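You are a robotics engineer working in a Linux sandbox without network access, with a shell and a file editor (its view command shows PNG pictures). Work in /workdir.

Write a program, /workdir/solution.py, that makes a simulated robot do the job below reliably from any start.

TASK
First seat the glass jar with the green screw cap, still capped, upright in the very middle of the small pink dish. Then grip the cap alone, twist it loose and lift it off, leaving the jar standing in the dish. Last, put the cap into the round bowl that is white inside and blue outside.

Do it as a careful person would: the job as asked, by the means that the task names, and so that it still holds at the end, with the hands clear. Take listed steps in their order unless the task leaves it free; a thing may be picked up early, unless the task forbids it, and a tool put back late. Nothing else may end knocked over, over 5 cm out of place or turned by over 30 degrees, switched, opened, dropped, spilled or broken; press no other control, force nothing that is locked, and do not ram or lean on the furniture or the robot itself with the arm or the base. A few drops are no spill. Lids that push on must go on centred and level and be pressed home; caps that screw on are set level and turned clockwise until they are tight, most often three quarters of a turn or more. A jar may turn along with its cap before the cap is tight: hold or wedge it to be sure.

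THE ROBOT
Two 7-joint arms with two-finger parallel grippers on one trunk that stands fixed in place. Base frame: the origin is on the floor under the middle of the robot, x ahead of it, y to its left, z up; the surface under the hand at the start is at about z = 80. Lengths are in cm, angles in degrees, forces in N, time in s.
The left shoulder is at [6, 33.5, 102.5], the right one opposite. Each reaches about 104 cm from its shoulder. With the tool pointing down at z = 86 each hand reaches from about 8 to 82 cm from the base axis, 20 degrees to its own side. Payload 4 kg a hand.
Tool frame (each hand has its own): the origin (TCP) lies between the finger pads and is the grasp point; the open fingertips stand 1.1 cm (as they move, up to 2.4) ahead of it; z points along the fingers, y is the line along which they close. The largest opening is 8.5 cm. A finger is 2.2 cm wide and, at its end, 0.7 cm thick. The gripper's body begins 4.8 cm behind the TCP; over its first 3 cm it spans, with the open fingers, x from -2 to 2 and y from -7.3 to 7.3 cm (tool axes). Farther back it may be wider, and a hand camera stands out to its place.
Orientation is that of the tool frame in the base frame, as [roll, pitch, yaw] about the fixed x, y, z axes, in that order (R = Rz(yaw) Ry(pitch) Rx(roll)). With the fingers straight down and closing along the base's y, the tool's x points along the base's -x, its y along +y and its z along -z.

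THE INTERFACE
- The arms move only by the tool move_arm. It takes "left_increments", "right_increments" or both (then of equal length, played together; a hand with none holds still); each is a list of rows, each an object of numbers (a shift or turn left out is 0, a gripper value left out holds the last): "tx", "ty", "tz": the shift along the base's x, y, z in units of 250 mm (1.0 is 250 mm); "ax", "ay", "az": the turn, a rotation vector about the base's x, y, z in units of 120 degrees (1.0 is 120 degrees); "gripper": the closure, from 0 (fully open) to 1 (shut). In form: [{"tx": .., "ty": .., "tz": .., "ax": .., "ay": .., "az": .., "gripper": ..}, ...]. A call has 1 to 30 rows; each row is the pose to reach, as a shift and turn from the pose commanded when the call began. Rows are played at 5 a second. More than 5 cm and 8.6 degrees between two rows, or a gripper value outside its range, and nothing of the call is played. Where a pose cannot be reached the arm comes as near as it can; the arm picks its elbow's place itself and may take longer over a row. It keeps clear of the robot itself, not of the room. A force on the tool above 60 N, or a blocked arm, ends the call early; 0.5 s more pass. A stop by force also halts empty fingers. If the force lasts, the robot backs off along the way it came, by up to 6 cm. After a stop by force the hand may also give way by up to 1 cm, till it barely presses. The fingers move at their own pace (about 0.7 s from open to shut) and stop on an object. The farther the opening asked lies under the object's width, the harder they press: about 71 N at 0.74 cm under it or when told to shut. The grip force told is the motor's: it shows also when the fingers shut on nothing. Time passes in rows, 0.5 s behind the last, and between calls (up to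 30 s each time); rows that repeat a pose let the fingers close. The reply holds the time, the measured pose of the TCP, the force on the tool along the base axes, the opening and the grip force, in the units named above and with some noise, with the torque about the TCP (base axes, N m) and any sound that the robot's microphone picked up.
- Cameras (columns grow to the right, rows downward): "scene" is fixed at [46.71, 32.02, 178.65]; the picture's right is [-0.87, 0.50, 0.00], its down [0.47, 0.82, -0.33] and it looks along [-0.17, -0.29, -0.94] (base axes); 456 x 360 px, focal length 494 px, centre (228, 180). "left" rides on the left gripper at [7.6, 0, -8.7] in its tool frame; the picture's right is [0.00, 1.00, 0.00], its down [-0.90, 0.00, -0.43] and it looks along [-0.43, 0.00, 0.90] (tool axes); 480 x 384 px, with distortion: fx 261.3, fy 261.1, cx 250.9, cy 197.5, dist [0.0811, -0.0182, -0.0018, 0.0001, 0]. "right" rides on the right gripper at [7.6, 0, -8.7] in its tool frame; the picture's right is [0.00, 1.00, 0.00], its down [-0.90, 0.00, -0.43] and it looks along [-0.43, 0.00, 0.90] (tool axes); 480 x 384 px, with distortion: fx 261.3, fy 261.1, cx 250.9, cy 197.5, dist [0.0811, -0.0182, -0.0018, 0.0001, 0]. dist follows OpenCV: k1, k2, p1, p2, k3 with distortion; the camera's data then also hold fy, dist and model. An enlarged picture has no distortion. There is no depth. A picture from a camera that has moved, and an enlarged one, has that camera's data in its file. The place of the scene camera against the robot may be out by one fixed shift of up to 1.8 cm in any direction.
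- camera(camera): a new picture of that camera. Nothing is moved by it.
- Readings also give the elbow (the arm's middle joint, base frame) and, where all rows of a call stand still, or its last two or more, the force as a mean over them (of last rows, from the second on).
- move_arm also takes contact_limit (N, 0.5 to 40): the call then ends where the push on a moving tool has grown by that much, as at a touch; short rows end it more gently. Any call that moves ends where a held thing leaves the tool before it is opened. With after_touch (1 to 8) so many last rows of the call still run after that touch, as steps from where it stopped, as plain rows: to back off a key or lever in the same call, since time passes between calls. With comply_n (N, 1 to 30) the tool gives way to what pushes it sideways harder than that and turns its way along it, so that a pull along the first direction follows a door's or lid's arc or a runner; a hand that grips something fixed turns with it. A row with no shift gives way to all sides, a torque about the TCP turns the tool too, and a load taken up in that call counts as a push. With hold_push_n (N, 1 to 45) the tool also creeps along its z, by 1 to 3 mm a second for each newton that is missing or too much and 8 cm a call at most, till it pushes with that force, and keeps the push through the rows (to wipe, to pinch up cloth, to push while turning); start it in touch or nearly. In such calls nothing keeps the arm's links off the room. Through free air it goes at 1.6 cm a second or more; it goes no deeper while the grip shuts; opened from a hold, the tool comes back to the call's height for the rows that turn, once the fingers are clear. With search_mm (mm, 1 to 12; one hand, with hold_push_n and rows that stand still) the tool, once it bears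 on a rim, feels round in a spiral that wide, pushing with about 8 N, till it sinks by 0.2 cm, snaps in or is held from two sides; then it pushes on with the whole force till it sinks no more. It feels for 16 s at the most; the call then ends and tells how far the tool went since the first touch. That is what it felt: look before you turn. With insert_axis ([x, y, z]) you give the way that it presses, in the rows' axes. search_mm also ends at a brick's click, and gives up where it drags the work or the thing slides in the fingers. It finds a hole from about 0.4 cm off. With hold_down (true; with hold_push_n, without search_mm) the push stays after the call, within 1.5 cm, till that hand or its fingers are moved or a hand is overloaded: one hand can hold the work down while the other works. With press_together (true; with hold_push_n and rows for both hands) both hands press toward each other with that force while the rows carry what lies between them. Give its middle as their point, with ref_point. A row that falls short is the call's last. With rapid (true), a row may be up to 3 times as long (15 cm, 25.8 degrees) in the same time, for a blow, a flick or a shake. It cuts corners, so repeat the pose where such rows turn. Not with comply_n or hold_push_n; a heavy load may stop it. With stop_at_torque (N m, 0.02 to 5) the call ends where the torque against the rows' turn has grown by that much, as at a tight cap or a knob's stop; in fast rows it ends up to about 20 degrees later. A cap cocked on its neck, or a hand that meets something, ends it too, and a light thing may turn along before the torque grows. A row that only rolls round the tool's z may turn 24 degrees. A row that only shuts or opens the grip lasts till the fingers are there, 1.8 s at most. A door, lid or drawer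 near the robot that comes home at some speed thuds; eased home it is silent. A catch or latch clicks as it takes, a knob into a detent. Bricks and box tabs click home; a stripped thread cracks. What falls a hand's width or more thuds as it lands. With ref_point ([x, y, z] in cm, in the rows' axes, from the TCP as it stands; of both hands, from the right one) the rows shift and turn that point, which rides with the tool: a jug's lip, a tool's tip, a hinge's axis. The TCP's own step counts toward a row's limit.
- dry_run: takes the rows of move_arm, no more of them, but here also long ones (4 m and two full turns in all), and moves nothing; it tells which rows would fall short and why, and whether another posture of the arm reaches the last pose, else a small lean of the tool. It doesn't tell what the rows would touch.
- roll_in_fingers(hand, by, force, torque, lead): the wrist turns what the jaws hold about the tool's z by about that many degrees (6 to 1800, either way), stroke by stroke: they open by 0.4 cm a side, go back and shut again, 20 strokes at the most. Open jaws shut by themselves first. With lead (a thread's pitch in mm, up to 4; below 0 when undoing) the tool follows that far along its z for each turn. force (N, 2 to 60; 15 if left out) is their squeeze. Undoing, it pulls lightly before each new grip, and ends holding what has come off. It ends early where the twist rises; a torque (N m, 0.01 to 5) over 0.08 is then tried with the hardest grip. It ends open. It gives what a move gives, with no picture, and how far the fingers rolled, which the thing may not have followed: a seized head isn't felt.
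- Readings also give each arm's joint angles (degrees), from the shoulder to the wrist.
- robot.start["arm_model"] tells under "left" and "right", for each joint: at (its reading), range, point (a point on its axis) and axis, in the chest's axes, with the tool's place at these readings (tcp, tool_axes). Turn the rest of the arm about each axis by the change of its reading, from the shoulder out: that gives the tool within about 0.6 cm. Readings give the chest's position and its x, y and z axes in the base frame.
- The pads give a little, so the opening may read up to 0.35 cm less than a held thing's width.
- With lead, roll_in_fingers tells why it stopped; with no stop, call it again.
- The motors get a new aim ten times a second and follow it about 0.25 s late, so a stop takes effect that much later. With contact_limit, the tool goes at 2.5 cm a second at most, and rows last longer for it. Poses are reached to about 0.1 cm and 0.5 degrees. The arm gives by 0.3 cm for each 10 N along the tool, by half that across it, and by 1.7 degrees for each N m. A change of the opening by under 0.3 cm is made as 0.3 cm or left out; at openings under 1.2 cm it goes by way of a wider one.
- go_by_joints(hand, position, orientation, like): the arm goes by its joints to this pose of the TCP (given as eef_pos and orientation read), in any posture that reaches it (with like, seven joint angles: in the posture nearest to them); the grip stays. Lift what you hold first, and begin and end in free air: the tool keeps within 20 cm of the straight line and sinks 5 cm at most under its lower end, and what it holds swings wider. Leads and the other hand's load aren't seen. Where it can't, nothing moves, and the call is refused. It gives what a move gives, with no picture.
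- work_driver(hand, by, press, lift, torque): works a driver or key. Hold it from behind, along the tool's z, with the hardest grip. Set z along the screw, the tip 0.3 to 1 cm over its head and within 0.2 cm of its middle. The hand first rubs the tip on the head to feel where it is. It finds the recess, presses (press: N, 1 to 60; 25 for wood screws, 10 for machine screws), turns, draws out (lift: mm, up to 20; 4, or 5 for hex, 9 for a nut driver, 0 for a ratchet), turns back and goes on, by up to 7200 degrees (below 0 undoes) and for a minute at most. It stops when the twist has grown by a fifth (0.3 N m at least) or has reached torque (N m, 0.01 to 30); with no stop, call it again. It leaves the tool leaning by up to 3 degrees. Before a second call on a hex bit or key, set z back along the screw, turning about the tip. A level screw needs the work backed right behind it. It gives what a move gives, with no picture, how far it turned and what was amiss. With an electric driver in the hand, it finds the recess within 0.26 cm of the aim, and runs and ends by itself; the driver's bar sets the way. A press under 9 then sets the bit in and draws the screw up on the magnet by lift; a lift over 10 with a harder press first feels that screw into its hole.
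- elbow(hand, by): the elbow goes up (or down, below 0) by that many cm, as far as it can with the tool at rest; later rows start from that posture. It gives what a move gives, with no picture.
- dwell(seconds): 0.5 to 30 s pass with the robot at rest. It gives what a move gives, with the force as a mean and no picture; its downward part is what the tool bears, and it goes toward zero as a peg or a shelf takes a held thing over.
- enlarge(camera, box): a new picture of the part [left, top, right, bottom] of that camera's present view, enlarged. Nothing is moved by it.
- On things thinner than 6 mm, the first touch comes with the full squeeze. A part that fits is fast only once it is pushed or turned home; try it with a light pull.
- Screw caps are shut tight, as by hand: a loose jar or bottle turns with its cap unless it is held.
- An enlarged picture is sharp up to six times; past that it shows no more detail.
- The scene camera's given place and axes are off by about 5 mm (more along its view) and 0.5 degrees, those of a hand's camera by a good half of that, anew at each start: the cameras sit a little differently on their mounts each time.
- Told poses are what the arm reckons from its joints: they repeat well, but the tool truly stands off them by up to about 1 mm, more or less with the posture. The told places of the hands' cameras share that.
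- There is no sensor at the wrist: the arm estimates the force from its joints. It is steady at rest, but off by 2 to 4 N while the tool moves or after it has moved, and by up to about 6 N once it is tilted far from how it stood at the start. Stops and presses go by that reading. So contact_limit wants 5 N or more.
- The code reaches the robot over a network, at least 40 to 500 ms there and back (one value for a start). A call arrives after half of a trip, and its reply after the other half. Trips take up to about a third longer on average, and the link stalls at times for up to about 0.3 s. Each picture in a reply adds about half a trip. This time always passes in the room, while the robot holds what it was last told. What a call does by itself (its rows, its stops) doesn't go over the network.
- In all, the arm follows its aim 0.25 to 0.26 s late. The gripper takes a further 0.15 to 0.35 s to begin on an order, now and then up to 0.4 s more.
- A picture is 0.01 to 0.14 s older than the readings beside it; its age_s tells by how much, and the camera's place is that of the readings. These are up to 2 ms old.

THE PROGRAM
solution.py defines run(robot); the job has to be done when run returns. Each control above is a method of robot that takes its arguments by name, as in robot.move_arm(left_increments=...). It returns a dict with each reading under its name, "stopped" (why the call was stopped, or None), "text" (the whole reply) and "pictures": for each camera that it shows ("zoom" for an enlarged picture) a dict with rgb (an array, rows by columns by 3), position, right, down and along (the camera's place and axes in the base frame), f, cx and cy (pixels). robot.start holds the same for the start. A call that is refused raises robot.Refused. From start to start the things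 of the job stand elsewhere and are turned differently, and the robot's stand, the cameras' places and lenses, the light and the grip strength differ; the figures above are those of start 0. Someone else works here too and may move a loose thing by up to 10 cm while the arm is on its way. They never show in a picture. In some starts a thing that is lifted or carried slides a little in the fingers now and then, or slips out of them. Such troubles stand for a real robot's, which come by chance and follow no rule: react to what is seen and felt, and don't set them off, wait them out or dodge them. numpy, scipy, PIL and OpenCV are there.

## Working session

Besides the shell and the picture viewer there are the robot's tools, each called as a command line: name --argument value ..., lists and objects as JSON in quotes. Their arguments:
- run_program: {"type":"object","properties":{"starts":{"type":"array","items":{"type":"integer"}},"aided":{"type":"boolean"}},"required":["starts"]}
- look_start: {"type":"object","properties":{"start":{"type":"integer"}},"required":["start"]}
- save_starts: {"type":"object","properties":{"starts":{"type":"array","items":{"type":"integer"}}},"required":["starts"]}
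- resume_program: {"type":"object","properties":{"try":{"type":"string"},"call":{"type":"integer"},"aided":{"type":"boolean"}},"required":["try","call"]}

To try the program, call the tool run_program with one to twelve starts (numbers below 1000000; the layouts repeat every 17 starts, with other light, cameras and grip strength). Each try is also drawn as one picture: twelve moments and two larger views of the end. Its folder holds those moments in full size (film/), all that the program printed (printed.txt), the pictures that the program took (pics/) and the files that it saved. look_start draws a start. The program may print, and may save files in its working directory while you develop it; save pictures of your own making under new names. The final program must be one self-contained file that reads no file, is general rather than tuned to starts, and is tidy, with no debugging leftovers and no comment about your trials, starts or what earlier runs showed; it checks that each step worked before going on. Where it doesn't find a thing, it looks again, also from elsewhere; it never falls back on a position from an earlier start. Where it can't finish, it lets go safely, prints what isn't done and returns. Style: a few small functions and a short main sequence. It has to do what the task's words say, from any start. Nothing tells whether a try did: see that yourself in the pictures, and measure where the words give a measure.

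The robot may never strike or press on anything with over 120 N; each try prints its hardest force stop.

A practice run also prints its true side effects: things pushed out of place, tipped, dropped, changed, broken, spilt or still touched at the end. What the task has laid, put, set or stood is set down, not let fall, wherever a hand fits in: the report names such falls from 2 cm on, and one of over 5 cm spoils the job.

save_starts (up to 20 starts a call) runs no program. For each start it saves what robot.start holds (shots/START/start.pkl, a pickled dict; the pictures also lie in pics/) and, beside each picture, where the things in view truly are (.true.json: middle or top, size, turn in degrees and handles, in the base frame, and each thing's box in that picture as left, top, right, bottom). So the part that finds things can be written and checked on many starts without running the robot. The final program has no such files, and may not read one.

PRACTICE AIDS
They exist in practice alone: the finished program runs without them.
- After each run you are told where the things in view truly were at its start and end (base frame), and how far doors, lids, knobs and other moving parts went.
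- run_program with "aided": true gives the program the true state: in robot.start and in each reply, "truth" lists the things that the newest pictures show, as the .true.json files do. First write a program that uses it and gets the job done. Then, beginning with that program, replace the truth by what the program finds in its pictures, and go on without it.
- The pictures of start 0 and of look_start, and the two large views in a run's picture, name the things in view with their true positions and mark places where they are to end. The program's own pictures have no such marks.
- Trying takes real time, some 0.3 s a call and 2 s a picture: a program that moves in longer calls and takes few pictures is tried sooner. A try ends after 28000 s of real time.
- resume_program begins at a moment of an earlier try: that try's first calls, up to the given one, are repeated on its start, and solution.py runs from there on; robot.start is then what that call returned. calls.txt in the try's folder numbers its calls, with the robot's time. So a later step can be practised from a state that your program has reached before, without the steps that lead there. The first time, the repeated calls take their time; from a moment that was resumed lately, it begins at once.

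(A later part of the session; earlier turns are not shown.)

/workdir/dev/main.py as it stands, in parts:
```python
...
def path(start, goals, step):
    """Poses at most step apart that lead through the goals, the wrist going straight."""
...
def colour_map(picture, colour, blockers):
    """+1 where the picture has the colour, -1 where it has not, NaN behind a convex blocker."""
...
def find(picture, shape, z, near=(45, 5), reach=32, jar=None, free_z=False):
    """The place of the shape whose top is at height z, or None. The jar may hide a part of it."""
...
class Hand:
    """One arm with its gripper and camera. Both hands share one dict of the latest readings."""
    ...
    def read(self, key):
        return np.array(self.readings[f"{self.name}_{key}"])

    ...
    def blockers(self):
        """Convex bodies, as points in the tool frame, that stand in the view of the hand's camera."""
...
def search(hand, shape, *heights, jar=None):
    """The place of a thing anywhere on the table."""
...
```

```bash
cd /workdir; sed -n '/#62 /,/#94 /p' runs/016_start3/log.txt | cut -c1-200; ls runs/016_start3/pics | head -50
```

```text
  #62 move l 20 t 89.1 [44.11, 13.19, 91.5] [-179.9, -0.1, 180.0] F [0.3, -0.4, -2.7] Tz -0.07 w 6.05 q [-4, 32, -47, 100, 27, 59, 128] e [28, 35, 138] stopped in row 11 (left hand): the force on the 
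  #63 move l 1 t 90.5 [44.12, 13.2, 91.5] [-179.9, -0.1, 180.0] F [0.5, -0.8, -0.3] Tz -0.09 w 7.29 q [-4, 32, -47, 100, 27, 59, 128] e [28, 35, 138]  
  #64 move l 6 t 92.4 [44.08, 13.24, 103.01] [-179.9, -0.1, 180.0] F [1.0, -0.5, -2.0] Tz -0.08 w 7.29 q [-7, 25, -51, 87, 20, 77, 134] e [23, 36, 141]  
  #65 move l 1 t 93.7 [44.07, 13.23, 102.98] [-179.9, -0.1, 180.0] F [1.1, -0.5, -1.9] Tz -0.06 w 8.49 q [-7, 25, -51, 87, 20, 77, 134] e [23, 36, 141]  
  #66 move l 5 t 95.6 [30.03, 5.04, 112.03] [-180.0, 0.0, 179.9] F [1.0, 0.1, -1.0] Tz -0.17 w 8.49 q [5, 14, -57, 84, 12, 89, 118] e [16, 33, 144]  
SEARCH left cap 91.1
  #67 cam left TRUE jar [44.0, 13.1, 85.4] y51.0 t0 | lid [44.0, 13.1, 90.4] y51.0 t0 | dish [26.2, 21.9, 80.9] y-173.0 t0 | bowl [50.4, -10.0, 83.4] y180.0 t0
     find cap 91.1 -> [44.1  13.06 91.1  -0.  ]
SEARCH left dish 81.8
  #68 cam left TRUE jar [44.0, 13.1, 85.4] y51.0 t0 | lid [44.0, 13.1, 90.4] y51.0 t0 | dish [26.2, 21.9, 80.9] y-173.0 t0 | bowl [50.4, -10.0, 83.4] y180.0 t0
     find dish 81.8 -> [26.27 22.07 81.8   6.93]
SEARCH left bowl 86.8
  #69 cam left TRUE jar [44.0, 13.1, 85.4] y51.0 t0 | lid [44.0, 13.1, 90.4] y51.0 t0 | dish [26.2, 21.9, 80.9] y-173.0 t0 | bowl [50.4, -10.0, 83.4] y180.0 t0
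     find bowl 86.8 -> None
  #70 cam scene TRUE jar [44.0, 13.1, 85.4] y51.0 t0 | lid [44.0, 13.1, 90.4] y51.0 t0 | dish [26.2, 21.9, 80.9] y-173.0 t0 | bowl [50.4, -10.0, 83.4] y180.0 t0
     find bowl 86.8 -> [ 51.08 -10.16  86.8    0.  ]
  #71 move l 5 t 99.6 [44.14, 13.1, 102.98] [-179.9, -0.1, -179.8] F [1.3, 0.1, 1.0] Tz 0.06 w 8.49 q [-6, 25, -51, 87, 20, 77, 134] e [23, 36, 141]  
GRIP_CAP left [44.1  13.06 91.1  -0.  ]
  #72 cam left TRUE jar [44.0, 13.1, 85.4] y51.0 t0 | lid [44.0, 13.1, 90.4] y51.0 t0 | dish [26.2, 21.9, 80.9] y-173.0 t0 | bowl [50.4, -10.0, 83.4] y180.0 t0
     find cap 91.1 -> [44.11 13.15 91.1   0.  ]
  #73 move l 1 t 100.8 [44.11, 13.09, 103.01] [180.0, 0.1, -179.6] F [0.8, 1.1, 0.5] Tz 0.09 w 8.49 q [-6, 25, -51, 87, 20, 77, 133] e [23, 36, 141]  
  #74 move l 2 t 103.9 [44.08, 13.17, 96.99] [-180.0, -0.1, 179.9] F [0.9, -0.3, -1.5] Tz 0.07 w 8.49 q [-5, 28, -49, 94, 23, 68, 131] e [26, 36, 140]  
  #75 cam left TRUE jar [44.0, 13.1, 85.4] y51.0 t0 | lid [44.0, 13.1, 90.4] y51.0 t0 | dish [26.2, 21.9, 80.9] y-173.0 t0 | bowl [50.4, -10.0, 83.4] y180.0 t0
     find cap 91.1 -> [44.19 13.15 91.1   0.  ]
  #76 move l 1 t 105.2 [44.24, 13.09, 97.07] [-180.0, 0.0, -179.5] F [0.2, 0.2, -0.4] Tz -0.12 w 8.49 q [-5, 29, -49, 94, 23, 68, 130] e [26, 36, 140]  
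  #77 move l 2 t 108.2 [44.14, 13.16, 91.35] [-180.0, -0.1, -180.0] F [1.0, -0.1, -0.2] Tz -0.04 w 8.49 q [-4, 33, -46, 100, 27, 59, 127] e [28, 35, 138]  
  #78 cam left TRUE jar [44.0, 13.1, 85.4] y51.0 t0 | lid [44.0, 13.1, 90.4] y51.0 t0 | dish [26.2, 21.9, 80.9] y-173.0 t0 | bowl [50.4, -10.0, 83.4] y180.0 t0
     find cap 91.1 -> None
!! SETBACK in grip_cap the cap is not where it was expected
!! SETBACK in seat_jar the cap is not where it was expected
SEAT_JAR left
  #79 move l 6 t 110.4 [44.11, 13.15, 103.06] [179.9, -0.4, 180.0] F [1.2, -0.6, -0.2] Tz -0.25 w 8.49 q [-6, 26, -51, 87, 20, 78, 134] e [24, 36, 141]  
  #80 move l 1 t 111.4 [44.13, 13.13, 103.01] [179.8, -0.5, 180.0] F [1.5, -1.1, -0.1] Tz -0.21 w 8.49 q [-6, 26, -51, 86, 20, 78, 134] e [24, 36, 141]  
  #81 move l 5 t 113.8 [30.09, 5.08, 111.98] [-179.8, 0.2, -179.9] F [-0.1, -1.1, 0.4] Tz 0.0 w 8.49 q [5, 14, -57, 84, 11, 88, 119] e [15, 33, 144]  
SEARCH left cap 91.1
  #82 cam left TRUE jar [44.0, 13.1, 85.4] y51.0 t0 | lid [44.0, 13.1, 90.4] y51.0 t0 | dish [26.2, 21.9, 80.9] y-173.0 t0 | bowl [50.4, -10.0, 83.4] y180.0 t0
     find cap 91.1 -> [44.1  13.04 91.1  -0.  ]
SEARCH left dish 81.8
  #83 cam left TRUE jar [44.0, 13.1, 85.4] y51.0 t0 | lid [44.0, 13.1, 90.4] y51.0 t0 | dish [26.2, 21.9, 80.9] y-173.0 t0 | bowl [50.4, -10.0, 83.4] y180.0 t0
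     find dish 81.8 -> [26.26 22.06 81.8   7.  ]
SEARCH left bowl 86.8
  #84 cam left TRUE jar [44.0, 13.1, 85.4] y51.0 t0 | lid [44.0, 13.1, 90.4] y51.0 t0 | dish [26.2, 21.9, 80.9] y-173.0 t0 | bowl [50.4, -10.0, 83.4] y180.0 t0
     find bowl 86.8 -> None
  #85 cam scene TRUE jar [44.0, 13.1, 85.4] y51.0 t0 | lid [44.0, 13.1, 90.4] y51.0 t0 | dish [26.2, 21.9, 80.9] y-173.0 t0 | bowl [50.4, -10.0, 83.4] y180.0 t0
     find bowl 86.8 -> [ 51.08 -10.16  86.8    0.  ]
  #86 move l 5 t 118.4 [43.93, 12.92, 103.06] [179.8, 0.0, -180.0] F [0.8, -0.2, -1.3] Tz -0.16 w 8.49 q [-6, 25, -51, 87, 20, 77, 133] e [23, 36, 141]  
GRIP_CAP left [44.1  13.04 91.1  -0.  ]
  #87 cam left TRUE jar [44.0, 13.1, 85.4] y51.0 t0 | lid [44.0, 13.1, 90.4] y51.0 t0 | dish [26.2, 21.9, 80.9] y-173.0 t0 | bowl [50.4, -10.0, 83.4] y180.0 t0
     find cap 91.1 -> [44.15 13.14 91.1  -0.  ]
  #88 move l 1 t 119.7 [44.2, 13.15, 103.05] [179.8, 0.0, -180.0] F [0.7, -1.0, -1.3] Tz -0.15 w 8.49 q [-6, 25, -51, 87, 20, 77, 134] e [23, 36, 141]  
  #89 move l 2 t 123.5 [44.23, 13.18, 97.09] [-179.8, 0.2, -179.9] F [0.4, -0.6, 0.2] Tz -0.14 w 8.49 q [-6, 28, -49, 94, 23, 67, 131] e [25, 36, 140]  
  #90 cam left TRUE jar [44.0, 13.1, 85.4] y51.0 t0 | lid [44.0, 13.1, 90.4] y51.0 t0 | dish [26.2, 21.9, 80.9] y-173.0 t0 | bowl [50.4, -10.0, 83.4] y180.0 t0
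     find cap 91.1 -> [44.17 13.14 91.1   0.  ]
  #91 move l 1 t 124.8 [44.14, 13.09, 97.09] [-179.9, -0.3, -180.0] F [0.1, -0.5, -1.4] Tz 0.01 w 8.49 q [-5, 29, -49, 94, 23, 68, 131] e [26, 36, 140]  
  #92 move l 2 t 127.8 [44.16, 13.16, 91.42] [-179.9, -0.2, -180.0] F [1.3, -0.4, -0.8] Tz 0.15 w 8.49 q [-4, 33, -46, 100, 27, 59, 128] e [28, 35, 138]  
  #93 cam left TRUE jar [44.0, 13.1, 85.4] y51.0 t0 | lid [44.0, 13.1, 90.4] y51.0 t0 | dish [26.2, 21.9, 80.9] y-173.0 t0 | bowl [50.4, -10.0, 83.4] y180.0 t0
     find cap 91.1 -> [44.33 13.17 91.1   0.  ]
  #94 move l 1 t 130.4 [44.18, 13.14, 91.5] [-180.0, -0.1, -180.0] F [1.4, -1.0, 1.8] Tz 0.17 w 6.05 q [-3, 32, -46, 100, 27, 60, 128] e [28, 35, 138]  
000_left.json
000_left.png
000_right.json
000_right.png
000_scene.json
000_scene.png
006_left.json
006_left.png
007_left.json
007_left.png
008_left.json
008_left.png
010_scene.json
010_scene.png
012_left.json
012_left.png
015_left.json
015_left.png
017_left.json
017_left.png
020_left.json
020_left.png
022_left.json
022_left.png
024_left.json
024_left.png
028_left.json
028_left.png
031_left.json
031_left.png
036_left.json
036_left.png
039_left.json
039_left.png
045_left.json
045_left.png
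050_left.json
050_left.png
051_left.json
051_left.png
052_left.json
052_left.png
055_left.json
055_left.png
058_left.json
058_left.png
062_left.json
062_left.png
067_left.json
067_left.png
```

```bash
cd /workdir; sed -n '/LOWER_INTO/,/HOLD_JAR/p' runs/016_start2/log.txt | grep -v "^SEARCH\|^CARRY" | cut -c1-180 | sed -n 1,22p;  grep -n -B6 "SETBACK in lower" runs/016_start2/log.txt | tail -7 | cut -c1-180; grep mount runs/*/log.txt
```

```text
LOWER_INTO_DISH left [ 43.63  21.85  81.8  163.2 ] [ 61.3  -12.38  86.8    0.  ]
  #28 move l 4 t 37.7 [39.57, 5.21, 94.7] [-179.9, 0.1, -180.0] F [1.1, -0.3, -3.7] Tz 0.18 w 6.13 q [10, 30, -45, 96, 23, 64, 119] e [26, 30, 139]  
  #29 move l 10 t 40.4 [43.62, 21.83, 94.65] [179.8, 0.1, -177.5] F [1.3, -0.2, -3.4] Tz 0.15 w 6.13 q [-17, 24, -46, 104, 20, 60, 141] e [22, 39, 141]  
  #30 cam left TRUE jar [43.7, 22.0, 88.6] y13.0 t1 | lid [43.7, 21.9, 93.6] y13.0 t1 | dish [44.1, 21.9, 80.9] y-17.0 t0
     find cap 94.35 -> [43.41 21.89 94.52  0.  ]
     find dish 81.8 -> [ 44.01  21.92  81.8  162.91]
  #31 move l 1 t 41.6 [44.29, 21.84, 94.62] [-179.9, -0.1, -177.5] F [0.6, -0.7, -4.2] Tz 0.15 w 6.13 q [-17, 25, -46, 103, 20, 61, 141] e [23, 39, 141]  
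  #32 cam left TRUE jar [44.3, 21.9, 88.6] y13.0 t1 | lid [44.3, 21.8, 93.6] y13.0 t1 | dish [44.1, 21.9, 80.9] y-17.0 t0
     find cap 94.32 -> [44.05 21.85 94.44  0.  ]
     find dish 81.8 -> [ 44.    21.92  81.8  162.99]
  #33 move l 1 t 42.9 [44.18, 21.88, 94.66] [-179.9, -0.1, -177.5] F [0.9, -1.4, -3.1] Tz 0.15 w 6.13 q [-17, 25, -46, 103, 20, 61, 141] e [22, 39, 141]  
  #34 move l 11 t 45.0 [44.22, 21.83, 92.81] [179.6, 0.2, -177.5] F [0.2, -0.9, -2.9] Tz 0.08 w 6.13 q [-15, 26, -45, 105, 22, 58, 139] e [24, 39, 140] stopped in row 7 (left hand)
!! SETBACK in lower_into_dish the jar did not come down on the floor of the dish
  #35 move l 2 t 46.1 [44.18, 21.94, 94.69] [-179.6, 0.3, -177.5] F [0.9, -0.5, -3.9] Tz 0.02 w 6.13 q [-17, 25, -46, 103, 20, 60, 141] e [22, 39, 141]  
  #36 move l 10 t 48.7 [39.11, 5.16, 94.64] [179.8, -0.1, -180.0] F [1.2, 0.5, -3.4] Tz 0.11 w 6.13 q [10, 30, -45, 96, 23, 64, 118] e [26, 30, 139]  
!! SETBACK in seat_jar the jar did not come down on the floor of the dish
SEAT_JAR left
  #37 move l 20 t 51.4 [39.16, 5.14, 91.5] [179.8, -0.1, 179.9] F [1.8, -0.2, -1.9] Tz 0.17 w 6.13 q [11, 32, -44, 99, 25, 59, 116] e [28, 30, 138] stopped in row 10 (left hand): t
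  #38 move l 1 t 52.6 [39.17, 5.13, 91.51] [179.9, -0.1, 179.9] F [2.1, -0.4, 0.9] Tz 0.17 w 7.28 q [11, 32, -44, 99, 25, 59, 116] e [28, 30, 138]  
  #39 move l 6 t 54.5 [39.14, 5.18, 103.0] [179.9, -0.1, -180.0] F [0.2, 0.3, -0.8] Tz 0.19 w 7.28 q [8, 25, -48, 86, 19, 77, 122] e [23, 31, 141]  
  #40 move l 1 t 55.8 [39.12, 5.16, 102.98] [179.9, -0.1, 179.9] F [0.2, 0.3, -0.8] Tz 0.18 w 8.51 q [8, 25, -48, 86, 19, 77, 122] e [23, 31, 141]  
  #41 move l 4 t 57.2 [29.99, 5.02, 112.03] [-179.5, 0.1, -179.5] F [1.4, 0.1, -1.0] Tz 0.11 w 8.51 q [7, 12, -53, 84, 10, 88, 120] e [15, 33, 144]  
99-  #56 move l 10 t 74.9 [44.07, 21.86, 94.66] [-179.9, 0.2, -176.9] F [1.6, -0.8, -3.1] Tz -0.07 w 6.13 q [-18, 25, -47, 103, 21, 60, 140] e [22, 39, 141]  
100-  #57 cam left TRUE jar [44.1, 21.9, 88.6] y13.0 t0 | lid [44.1, 21.9, 93.6] y13.0 t0 | dish [44.1, 21.9, 80.9] y-17.0 t0
101-     find cap 94.36 -> [43.8  21.87 94.5  -0.  ]
102-     find dish 81.8 -> [ 43.99  21.89  81.8  162.93]
103-  #58 move l 1 t 76.2 [44.26, 21.91, 94.66] [180.0, 0.2, -176.9] F [1.0, -0.8, -3.5] Tz 0.08 w 6.13 q [-17, 25, -47, 103, 21, 61, 140] e [22, 39, 141]  
104-  #59 move l 11 t 78.3 [44.31, 21.87, 92.82] [180.0, 0.2, -176.9] F [2.0, 0.2, -3.5] Tz 0.14 w 6.13 q [-16, 27, -46, 105, 22, 58, 139] e [24, 39, 140] stopped in row 7 (left ha
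105:!! SETBACK in lower_into_dish the jar did not come down on the floor of the dish
runs/010_start0/log.txt:     mount [-0.08 -0.14 -0.28] [0.09 0.13 0.26]
runs/010_start4/log.txt:     mount [ 0.3 -0.2 -0.2] [-0.06 -0.15  0.01]
runs/011_start0/log.txt:     mount [ 0.02 -0.15 -0.27] [ 0.03 -0.08  0.21]
runs/011_start1/log.txt:     mount [ 0.06 -0.04 -0.33] [-0.1  -0.2   0.29]
runs/012_start0/log.txt:     mount [-0.06 -0.14 -0.26] [0.13 0.09 0.22]
runs/012_start1/log.txt:     mount [ 0.04 -0.05 -0.2 ] [-0.06 -0.29  0.03]
runs/013_start0/log.txt:     mount [-0.07 -0.12 -0.22] [0.1  0.1  0.24]
runs/013_start1/log.txt:     mount [ 0.05 -0.06 -0.28] [-0.11 -0.25  0.05]
runs/015_start0/log.txt:     mount [-0.05 -0.12 -0.26] [0.05 0.06 0.39]
runs/015_start1/log.txt:     mount [ 0.05 -0.09 -0.23] [-0.16 -0.28 -0.01]
runs/016_start10/log.txt:     mount [ 0.01  0.25 -0.16] [-0.2  -0.04  0.39]
runs/016_start13/log.txt:     mount [-0.48 -0.16  0.51] [ 0.22 -0.25 -0.43]
runs/016_start2/log.txt:     mount [-0.26  0.06 -0.12] [ 0.13 -0.18 -0.04]
runs/016_start3/log.txt:     mount [ 0.12  0.13 -0.96] [-0.03 -0.05 -0.08]
```

```bash
cd /workdir; cat dev/ov.py; cat dev/sheet.py; python3 - <<'E'
import glob,re
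p=sorted(f for f in glob.glob('runs/016_start3/pics/*.png') if '/000_' not in f)
c=[l.split()[0] for l in open('runs/016_start3/log.txt') if re.match(r'  #\d+ cam',l)]
print([(a,b.split('/')[-1][:3]) for a,b in zip(c,p)])
E
cat runs/016_start3/pics/052_left.json
```

```text
import sys,json,cv2,numpy as np
sys.path.insert(0,'/workdir/dev'); import main as M
from scipy.spatial.transform import Rotation
def load(f,width):
    j=json.load(open(f[:-4]+'.json')); p={k:(np.array(v) if isinstance(v,list) else v) for k,v in j.items()}
    p['rgb']=cv2.imread(f)[...,::-1].copy()
    if 'scene' not in f:
        A=np.array([[0,1,0],[-0.9026,0,-0.4305],[-0.4305,0,0.9026]]).T   # cam axes in tool
        R=np.column_stack([p['right'],p['down'],p['along']])@A.T; P=p['position']-R@[7.6,0,-8.7]
        p['fingers']=[P+np.array(b)@R.T for b in M.finger_bodies(width)]; p['tcp']=P
    return p
def overlay(p,colour,things=()):
    im=p['rgb'][...,::-1].copy(); s=M.colour_map(p,colour,p.get('fingers',[]))
    m=np.dstack([np.where(np.isnan(s),128,(np.nan_to_num(s)+1)*127)]*3).astype(np.uint8); m[np.isnan(s)]=(128,0,0)
    im=cv2.resize(im,None,fx=2,fy=2); m=cv2.resize(m,None,fx=2,fy=2)
    for b in p.get('fingers',[]):
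        cv2.polylines(im,[cv2.convexHull((2*M.to_pixels(p,b)+.5).clip(-9000,9000).astype(np.int32))],True,(0,255,255),1)
    return np.hstack([im,m])
if __name__=='__main__':
    a=sys.argv[1:]; cv2.imwrite('/workdir/dev/a.png',np.vstack([overlay(load(a[k],float(a[k+1])),a[k+2]) for k in range(0,len(a),3)]))
import sys,glob,cv2,numpy as np,os
R=sys.argv[1]; pat=sys.argv[2] if len(sys.argv)>2 else ''
fs=[f for f in sorted(glob.glob(R+'/pics/*.png')) if any(p in os.path.basename(f) for p in pat.split(','))]
if len(sys.argv)>3: a,b=map(int,sys.argv[3].split(':')); fs=fs[a:b]
ims=[]
for f in fs:
    im=cv2.resize(cv2.imread(f),(400,320)); cv2.putText(im,os.path.basename(f)[:-4],(4,16),0,.55,(0,0,255),2); ims.append(im)
while len(ims)%4: ims.append(ims[0]*0)
cv2.imwrite('/workdir/dev/a.png',np.vstack([np.hstack(ims[k:k+4]) for k in range(0,len(ims),4)]))
[('#5', '006'), ('#6', '007'), ('#7', '008'), ('#8', '010'), ('#10', '012'), ('#12', '015'), ('#14', '017'), ('#16', '020'), ('#18', '022'), ('#20', '024'), ('#23', '028'), ('#26', '031'), ('#30', '036'), ('#32', '039'), ('#37', '045'), ('#41', '050'), ('#42', '051'), ('#43', '052'), ('#45', '055'), ('#48', '058'), ('#51', '062'), ('#55', '067'), ('#57', '069'), ('#67', '082'), ('#68', '083'), ('#69', '084'), ('#70', '085'), ('#72', '087'), ('#75', '091'), ('#78', '094'), ('#82', '099'), ('#83', '100'), ('#84', '101'), ('#85', '102'), ('#87', '104'), ('#90', '108'), ('#93', '111'), ('#97', '116'), ('#102', '122'), ('#107', '128'), ('#108', '129'), ('#109', '130'), ('#111', '132'), ('#114', '136'), ('#117', '139'), ('#121', '144'), ('#123', '146'), ('#128', '151'), ('#130', '154'), ('#136', '162'), ('#138', '164'), ('#144', '171')]
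{"position": [22.39, 5.09, 120.63], "right": [0.001, 1.0, -0.0046], "down": [0.9035, 0.001, 0.4286], "along": [0.4286, -0.0046, -0.9035], "f": 261.3, "cx": 250.9, "cy": 197.5, "fy": 261.1, "dist": [0.0811, -0.0182, -0.0018, 0.0001, 0], "model": "radial", "age_s": 0.045}
```

```bash
cd /workdir; cat > dev/ov.py <<'E'
import sys,json,cv2,numpy as np
sys.path.insert(0,'/workdir/dev'); import main as M
from scipy.spatial.transform import Rotation
def load(f,width=8.5,mount=None):
    j=json.load(open(f[:-4]+'.json')); p={k:(np.array(v) if isinstance(v,list) else v) for k,v in j.items()}
    p['rgb']=cv2.imread(f)[...,::-1].copy()
    if 'scene' not in f:
        A=np.array([[0,1,0],[-0.9026,0,-0.4305],[-0.4305,0,0.9026]]).T   # cam axes in tool
        R=np.column_stack([p['right'],p['down'],p['along']])@A.T; P=p['position']-R@[7.6,0,-8.7]
        h=M.Hand(None,'left',{'left_width':width}); h.shut=width<6.6
        p['blockers']=[P+np.array(b)@R.T for b in h.blockers()]; p['tcp']=P; p['R']=R
        if mount is not None:
            p['position']=p['position']+R@mount[:3]
            for a in ('right','down','along'): p[a]=Rotation.from_rotvec(R@np.radians(mount[3:])).apply(p[a])
    return p
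def overlay(p,colour,k=1.5):
    im=p['rgb'][...,::-1].copy(); s=M.colour_map(p,colour,p.get('blockers',[]))
    m=np.dstack([np.where(np.isnan(s),128,(np.nan_to_num(s)+1)*127)]*3).astype(np.uint8); m[np.isnan(s)]=(128,0,0)
    im=cv2.resize(im,(720,576)); m=cv2.resize(m,(720,576))
    return np.hstack([im,m])
if __name__=='__main__':
    a=sys.argv[1:]; cv2.imwrite('/workdir/dev/a.png',np.vstack([overlay(load(a[k],float(a[k+1])),a[k+2]) for k in range(0,len(a),3)]))
E
python3 dev/ov.py runs/016_start3/pics/052_left.png 8.5 white runs/016_start3/pics/094_left.png 8.5 green
```

```text
(no output)
```

View /workdir/dev/a.png

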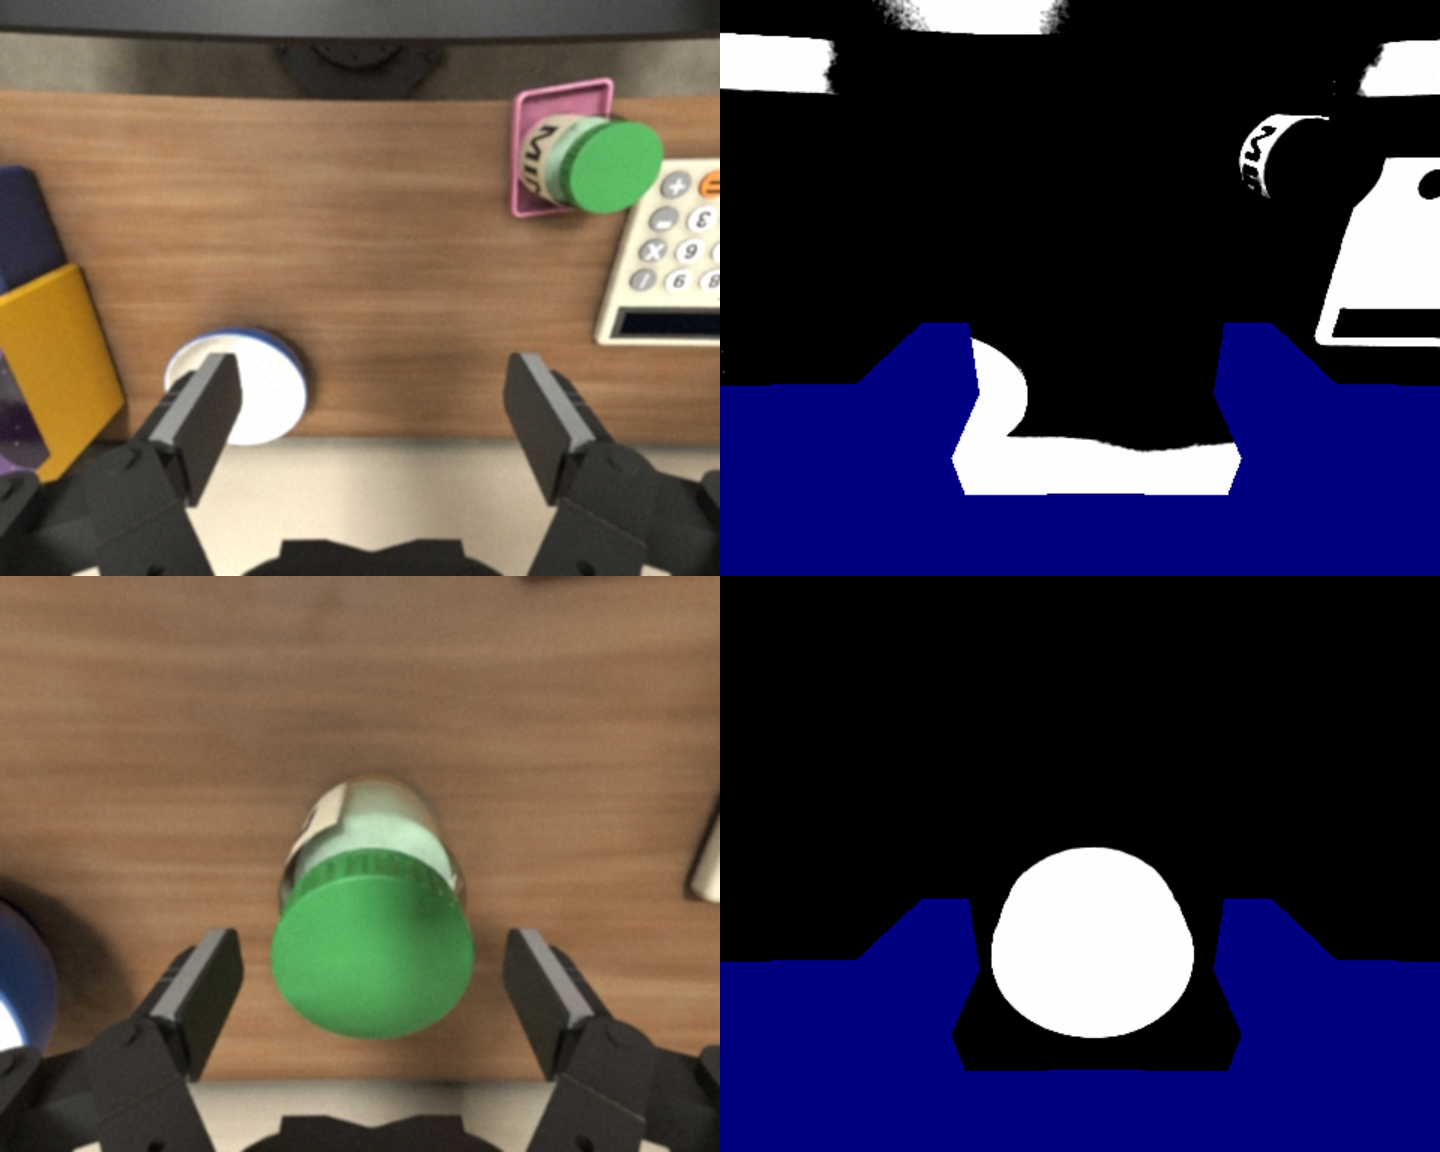

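```bash
cd /workdir; cat > dev/ev.py <<'E'
"""offline: replay calibration + finds of aided runs against truth"""
import sys,glob,re,importlib,numpy as np
sys.path.insert(0,'/workdir/dev'); import ov; M=ov.M
np.set_printoptions(precision=2,suppress=True,linewidth=200)
def cams(run):
    pics=sorted(f for f in glob.glob(run+'/pics/*.png') if '/000_' not in f)
    out=[];w={'l':8.5,'r':8.5};phase=''
    for l in open(run+'/log.txt'):
        m=re.match(r'  #\d+ \w+ ([lr]) .* w ([\d.]+) ',l)
        if m: w[m[1]]=float(m[2])
        if re.match('[A-Z_]+ ',l): phase=l.split()[0]
        if l.startswith('     mount'): phase='after'
        m=re.match(r'  #(\d+) cam (\w+) TRUE (.*)',l)
        if m:
            t={x.split()[0]:np.array(eval(re.search(r'\[.*?\]',x)[0])) for x in m[3].split(' | ') if x.strip()}
            out.append(dict(n=int(m[1]),cam=m[2],true=t,w=w.get(m[2][0],8.5),phase=phase,finds=[]))
        m=re.match(r'     find (\w+) ([\d.]+) -> (.*)',l)
        if m and out: out[-1]['finds'].append((m[1],float(m[2]),m[3]))
    if len(out)!=len(pics): return []
    for o,p in zip(out,pics): o['pic']=p
    return out
def calib(cs,**kw):
    S=[];Y=[]
    for c in [c for c in cs if c['phase']=='CALIBRATE'][:5]:
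        p=ov.load(c['pic']); pl=M.find(p,M.CAP,91.1,c['true']['lid'],12,**kw); ray=pl[:3]-p['position']; A=p['R']
        o=np.c_[np.eye(2),-ray[:2]/ray[2]]
        S.append(np.c_[np.eye(2),-o@A,-o@np.cross(A.T,ray).T]); Y.append(pl[:2])
    S=np.vstack(S);Y=np.concatenate(Y)
    fit=np.linalg.lstsq(np.r_[S,np.diag([0,0,.1,.1,.1,6,6,6])],np.r_[Y,np.zeros(8)],rcond=None)[0]
    return np.r_[fit[2:5],np.degrees(fit[5:])],abs(S@fit-Y).max(),fit[:2]
if __name__=='__main__':
  for run in sorted(glob.glob('runs/01[3-9]_*')+glob.glob('runs/010_start4')+glob.glob('runs/0[2-9]*')):
    try: cs=cams(run)
    except FileNotFoundError: continue
    if sum(c['phase']=='CALIBRATE' for c in cs)<5 or not cs[0]['true']: continue
    mount,res,at=calib(cs); c0=[c for c in cs if c['phase']=='CALIBRATE'][0]
    print(run,mount,'res %.2f'%res,'capxy err',at-c0['true']['lid'][:2])
    k=0
    for c in cs:
        if c['cam']!='left' or 'dish' not in c['true'] or [f[0] for f in c['finds']]!=['cap','dish']: continue
        p=ov.load(c['pic'],c['w'],mount); top=c['true']['lid']+[0,0,.72]; held=c['w']<6.6
        q=dict(p,blockers=[]); j=M.find(q,M.CAP,top[2],top,12,free_z=True); j2=M.find(q,M.CAP,top[2],top,12)
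        d=M.find(p,M.DISH,81.8,c['true']['dish'],12,jar=top)
        loc=lambda e:-(p['R'].T@np.r_[e[:2],0])[:2]
        if d is None or j is None: print('   none',c['n']); continue
        k+=1
        if k<5: print('   ','held' if held else 'free','cap(free z)',loc(j[:2]-top[:2]),'dz %.2f'%(j[2]-top[2]),' cap(fix)',loc(j2[:2]-top[:2]),' dish',loc(d[:2]-c['true']['dish'][:2]),' tcp',loc(p['tcp'][:2]-top[:2]))
E
python3 dev/ev.py
```

```text
runs/010_start4 [ 0.3  -0.2  -0.2  -0.06 -0.15  0.01] res 0.03 capxy err [-0.04  0.02]
runs/013_start0 [-0.07 -0.12 -0.22  0.1   0.1   0.24] res 0.03 capxy err [-0.06  0.05]
    held cap(free z) [-0.11 -0.06] dz -0.00  cap(fix) [-0.11 -0.06]  dish [-0.12 -0.04]  tcp [-0.1  -0.05]
    held cap(free z) [-0.14 -0.01] dz 0.02  cap(fix) [-0.11 -0.01]  dish [-0.11 -0.04]  tcp [-0.13 -0.  ]
    free cap(free z) [0.   0.04] dz -0.01  cap(fix) [-0.01  0.04]  dish [-0.09 -0.01]  tcp [-0.16 -0.06]
runs/013_start1 [ 0.05 -0.06 -0.28 -0.11 -0.25  0.06] res 0.02 capxy err [-0.03  0.  ]
runs/015_start0 [-0.05 -0.12 -0.26  0.05  0.06  0.39] res 0.04 capxy err [-0.07  0.03]
    held cap(free z) [-0.06  0.01] dz 0.02  cap(fix) [-0.04  0.01]  dish [-0.13 -0.04]  tcp [0.01 0.01]
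    held cap(free z) [-0.07 -0.01] dz -0.01  cap(fix) [-0.08 -0.01]  dish [-0.12 -0.06]  tcp [ 0.01 -0.01]
    free cap(free z) [-0.03  0.06] dz 0.03  cap(fix) [-0.01  0.06]  dish [-0.11 -0.02]  tcp [-0.04  0.01]
runs/015_start1 [ 0.05 -0.09 -0.23 -0.16 -0.28 -0.01] res 0.01 capxy err [-0.03  0.01]
    held cap(free z) [-0.15 -0.01] dz 0.08  cap(fix) [-0.05 -0.01]  dish [-0.12 -0.08]  tcp [ 0.02 -0.02]
    free cap(free z) [-0.12 -0.07] dz -0.01  cap(fix) [-0.13 -0.07]  dish [-0.09 -0.08]  tcp [-0.  0.]
runs/016_start10 [ 0.01  0.25 -0.16 -0.2  -0.04  0.39] res 0.04 capxy err [-0.08 -0.01]
    held cap(free z) [-0.13  0.03] dz -0.18  cap(fix) [-0.34  0.02]  dish [-0.19 -0.09]  tcp [-0.2  -0.01]
    free cap(free z) [-0.15  0.03] dz -0.08  cap(fix) [-0.21  0.02]  dish [-0.16 -0.11]  tcp [-0.2  -0.05]
runs/016_start13 [-0.48 -0.16  0.51  0.23 -0.24 -0.45] res 0.06 capxy err [-0.02  0.04]
    held cap(free z) [-0.24 -0.05] dz 0.11  cap(fix) [-0.11 -0.06]  dish [-0.11 -0.05]  tcp [-0.15 -0.02]
    held cap(free z) [-0.17 -0.06] dz 0.01  cap(fix) [-0.15 -0.05]  dish [-0.14 -0.04]  tcp [-0.21 -0.03]
    free cap(free z) [-0.09 -0.03] dz -0.03  cap(fix) [-0.11 -0.03]  dish [-0.11 -0.06]  tcp [-0.22  0.01]
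runs/016_start2 [-0.26  0.06 -0.12  0.13 -0.18 -0.05] res 0.02 capxy err [-0.02  0.01]
    held cap(free z) [-0.29  0.  ] dz 0.20  cap(fix) [-0.05 -0.04]  dish [-0.09 -0.02]  tcp [-0.07  0.05]
    held cap(free z) [-0.25 -0.06] dz 0.13  cap(fix) [-0.11 -0.08]  dish [-0.1  -0.03]  tcp [-0.04 -0.03]
    held cap(free z) [-0.3   0.01] dz 0.19  cap(fix) [-0.08 -0.02]  dish [-0.11  0.  ]  tcp [-0.07  0.04]
    held cap(free z) [-0.31  0.01] dz 0.17  cap(fix) [-0.12 -0.02]  dish [-0.07 -0.04]  tcp [-0.06  0.04]
runs/016_start3 [ 0.12  0.12 -0.96 -0.05 -0.05 -0.02] res 0.03 capxy err [-0.01 -0.02]
    held cap(free z) [-0.22  0.02] dz 0.38  cap(fix) [ 0.2  -0.01]  dish [-0.2  -0.03]  tcp [0.17 0.03]
    held cap(free z) [-0.27 -0.05] dz 0.41  cap(fix) [ 0.2  -0.09]  dish [-0.24 -0.01]  tcp [ 0.12 -0.04]
    free cap(free z) [-0.05  0.02] dz 0.23  cap(fix) [0.13 0.02]  dish [-0.22 -0.02]  tcp [ 0.01 -0.08]
    held cap(free z) [-0.19 -0.05] dz 0.35  cap(fix) [ 0.2  -0.09]  dish [-0.18  0.  ]  tcp [ 0.16 -0.04]
```

```bash
cd /workdir; cat > dev/ev2.py <<'E'
from ev import *
for run in ['runs/015_start0','runs/016_start2','runs/016_start3','runs/016_start10','runs/016_start13']:
    cs=cams(run); mount,res,at=calib(cs); print(run,mount)
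    k=0
    for c in cs:
        if c['cam']!='left' or not c['finds'] or c['finds'][0][0]!='cap': continue
        p=ov.load(c['pic'],c['w'],mount); top=c['true']['lid']+[0,0,.72]
        q=dict(p,blockers=[]); j=M.find(q,M.CAP,top[2],top,12,free_z=True); j2=M.find(q,M.CAP,top[2],top,12)
        if j is None or j2 is None: continue
        k+=1
        if k<12: print('  ',c['n'],c['phase'][:6],'h %.1f'%(p['position'][2]-top[2]),'free',j[:3]-top,'fix',j2[:2]-top[:2])
E
cd dev; python3 - <<'E'
import os; os.chdir('/workdir'); import sys; sys.path.insert(0,'dev'); exec(open('dev/ev2.py').read())
E
```

```text
runs/015_start0 [-0.05 -0.12 -0.26  0.05  0.06  0.39]
   9 SEARCH h 29.7 free [0.17 0.07 0.02] fix [0.17 0.09]
   11 SEARCH h 22.8 free [-0.15  0.07  0.29] fix [-0.01  0.08]
   13 CALIBR h 22.8 free [-0.19  0.03  0.26] fix [-0.07  0.04]
   15 CALIBR h 22.8 free [-0.07  0.05  0.15] fix [-0.07  0.05]
   17 CALIBR h 14.7 free [-0.07  0.03  0.02] fix [-0.07  0.04]
   19 CALIBR h 14.8 free [-0.01 -0.02 -0.07] fix [-0.06  0.02]
   21 CALIBR h 14.8 free [-0.05  0.01  0.  ] fix [-0.05  0.01]
   23 GRIP_C h 14.9 free [ 0.   -0.01 -0.  ] fix [-0.   -0.01]
   25 GRIP_C h 9.1 free [ 0.05 -0.   -0.12] fix [-0.09 -0.01]
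   30 SET_JA h 9.2 free [-0.05 -0.05  0.02] fix [-0.02 -0.03]
   32 SET_JA h 9.1 free [-0.06 -0.04 -0.01] fix [-0.07 -0.04]
runs/016_start2 [-0.26  0.06 -0.12  0.13 -0.18 -0.05]
   5 SEARCH h 29.6 free [ 0.05  0.03 -0.14] fix [-0.05  0.02]
   10 CALIBR h 20.6 free [-0.16  0.    0.26] fix [-0.02  0.01]
   12 CALIBR h 20.7 free [-0.04  0.02  0.1 ] fix [-0.04  0.02]
   14 CALIBR h 14.5 free [-0.01  0.03 -0.03] fix [-0.01  0.02]
   16 CALIBR h 14.7 free [-0.01 -0.   -0.  ] fix [-0.01 -0.  ]
   18 CALIBR h 14.6 free [-0.05  0.01  0.08] fix [0.02 0.01]
   20 GRIP_C h 20.7 free [-0.18 -0.    0.25] fix [-0.05 -0.  ]
   23 GRIP_C h 14.6 free [-0.05 -0.01  0.07] fix [ 0. -0.]
   26 GRIP_C h 9.0 free [-0.04  0.06  0.02] fix [-0.01  0.06]
   30 CARRY h 9.0 free [-0.29 -0.01  0.2 ] fix [-0.05  0.04]
   32 CARRY h 9.0 free [-0.25  0.05  0.13] fix [-0.11  0.08]
runs/016_start3 [ 0.12  0.12 -0.96 -0.05 -0.05 -0.02]
   5 SEARCH h 30.4 free [ 0.05 -0.09  0.01] fix [ 0.06 -0.09]
   10 CALIBR h 21.4 free [-0.22 -0.04  0.58] fix [ 0.11 -0.01]
   12 CALIBR h 21.5 free [-0.04 -0.03  0.52] fix [-0.02  0.01]
   14 CALIBR h 15.4 free [-0.06  0.01  0.33] fix [-0.05  0.04]
   16 CALIBR h 15.4 free [-0.06  0.03  0.27] fix [ 0.15 -0.14]
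   18 CALIBR h 15.5 free [-0.06 -0.01  0.34] fix [0.21 0.  ]
   20 GRIP_C h 21.5 free [-0.24 -0.02  0.65] fix [0.13 0.01]
   23 GRIP_C h 15.6 free [-0.14  0.01  0.38] fix [0.14 0.01]
   26 GRIP_C h 9.9 free [0.02 0.02 0.24] fix [0.29 0.03]
   30 CARRY h 9.9 free [-0.22 -0.04  0.38] fix [0.2  0.03]
   32 CARRY h 9.8 free [-0.27  0.02  0.41] fix [0.19 0.11]
runs/016_start10 [ 0.01  0.25 -0.16 -0.2  -0.04  0.39]
   5 SEARCH h 29.6 free [ 0.15 -0.22 -0.23] fix [-0.09 -0.17]
   10 CALIBR h 20.8 free [-0.21  0.01  0.29] fix [-0.06  0.  ]
   12 CALIBR h 20.6 free [-0.08 -0.01  0.02] fix [-0.08 -0.01]
   14 CALIBR h 14.6 free [-0.08  0.01 -0.16] fix [-0.08 -0.  ]
   16 CALIBR h 14.7 free [-0.03 -0.06 -0.09] fix [-0.09 -0.  ]
   18 CALIBR h 14.7 free [-0.09 -0.02 -0.  ] fix [-0.1  -0.02]
   20 GRIP_C h 20.7 free [-0.22 -0.02  0.27] fix [-0.07 -0.03]
   23 GRIP_C h 14.8 free [-0.11 -0.02 -0.03] fix [-0.13 -0.02]
   26 GRIP_C h 9.0 free [-0.04 -0.04 -0.09] fix [-0.15 -0.03]
   31 CARRY h 9.1 free [ 0.02 -0.13 -0.18] fix [-0.   -0.34]
   36 CARRY h 14.3 free [ 0.02 -0.15 -0.08] fix [ 0.01 -0.21]
runs/016_start13 [-0.48 -0.16  0.51  0.23 -0.24 -0.45]
   5 SEARCH h 29.0 free [-0.06  0.2   0.17] fix [-0.    0.12]
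   9 CALIBR h 19.9 free [-0.21  0.02  0.15] fix [-0.13  0.02]
   11 CALIBR h 20.1 free [-0.03  0.03 -0.07] fix [-0.03  0.03]
   13 CALIBR h 13.9 free [-0.03 -0.04 -0.07] fix [-0.04 -0.05]
   15 CALIBR h 14.0 free [-0.02  0.02 -0.14] fix [-0.12  0.11]
   17 CALIBR h 13.9 free [-0.08  0.04 -0.02] fix [-0.09  0.04]
   19 GRIP_C h 20.0 free [-0.19  0.02  0.14] fix [-0.12  0.02]
   22 GRIP_C h 14.1 free [-0.1   0.02 -0.02] fix [-0.12  0.02]
   25 GRIP_C h 8.4 free [ 0.    0.05 -0.11] fix [-0.13  0.05]
   30 CARRY h 8.4 free [-0.25 -0.03  0.11] fix [-0.13  0.02]
   32 CARRY h 8.4 free [-0.18 -0.    0.01] fix [-0.16  0.  ]
```

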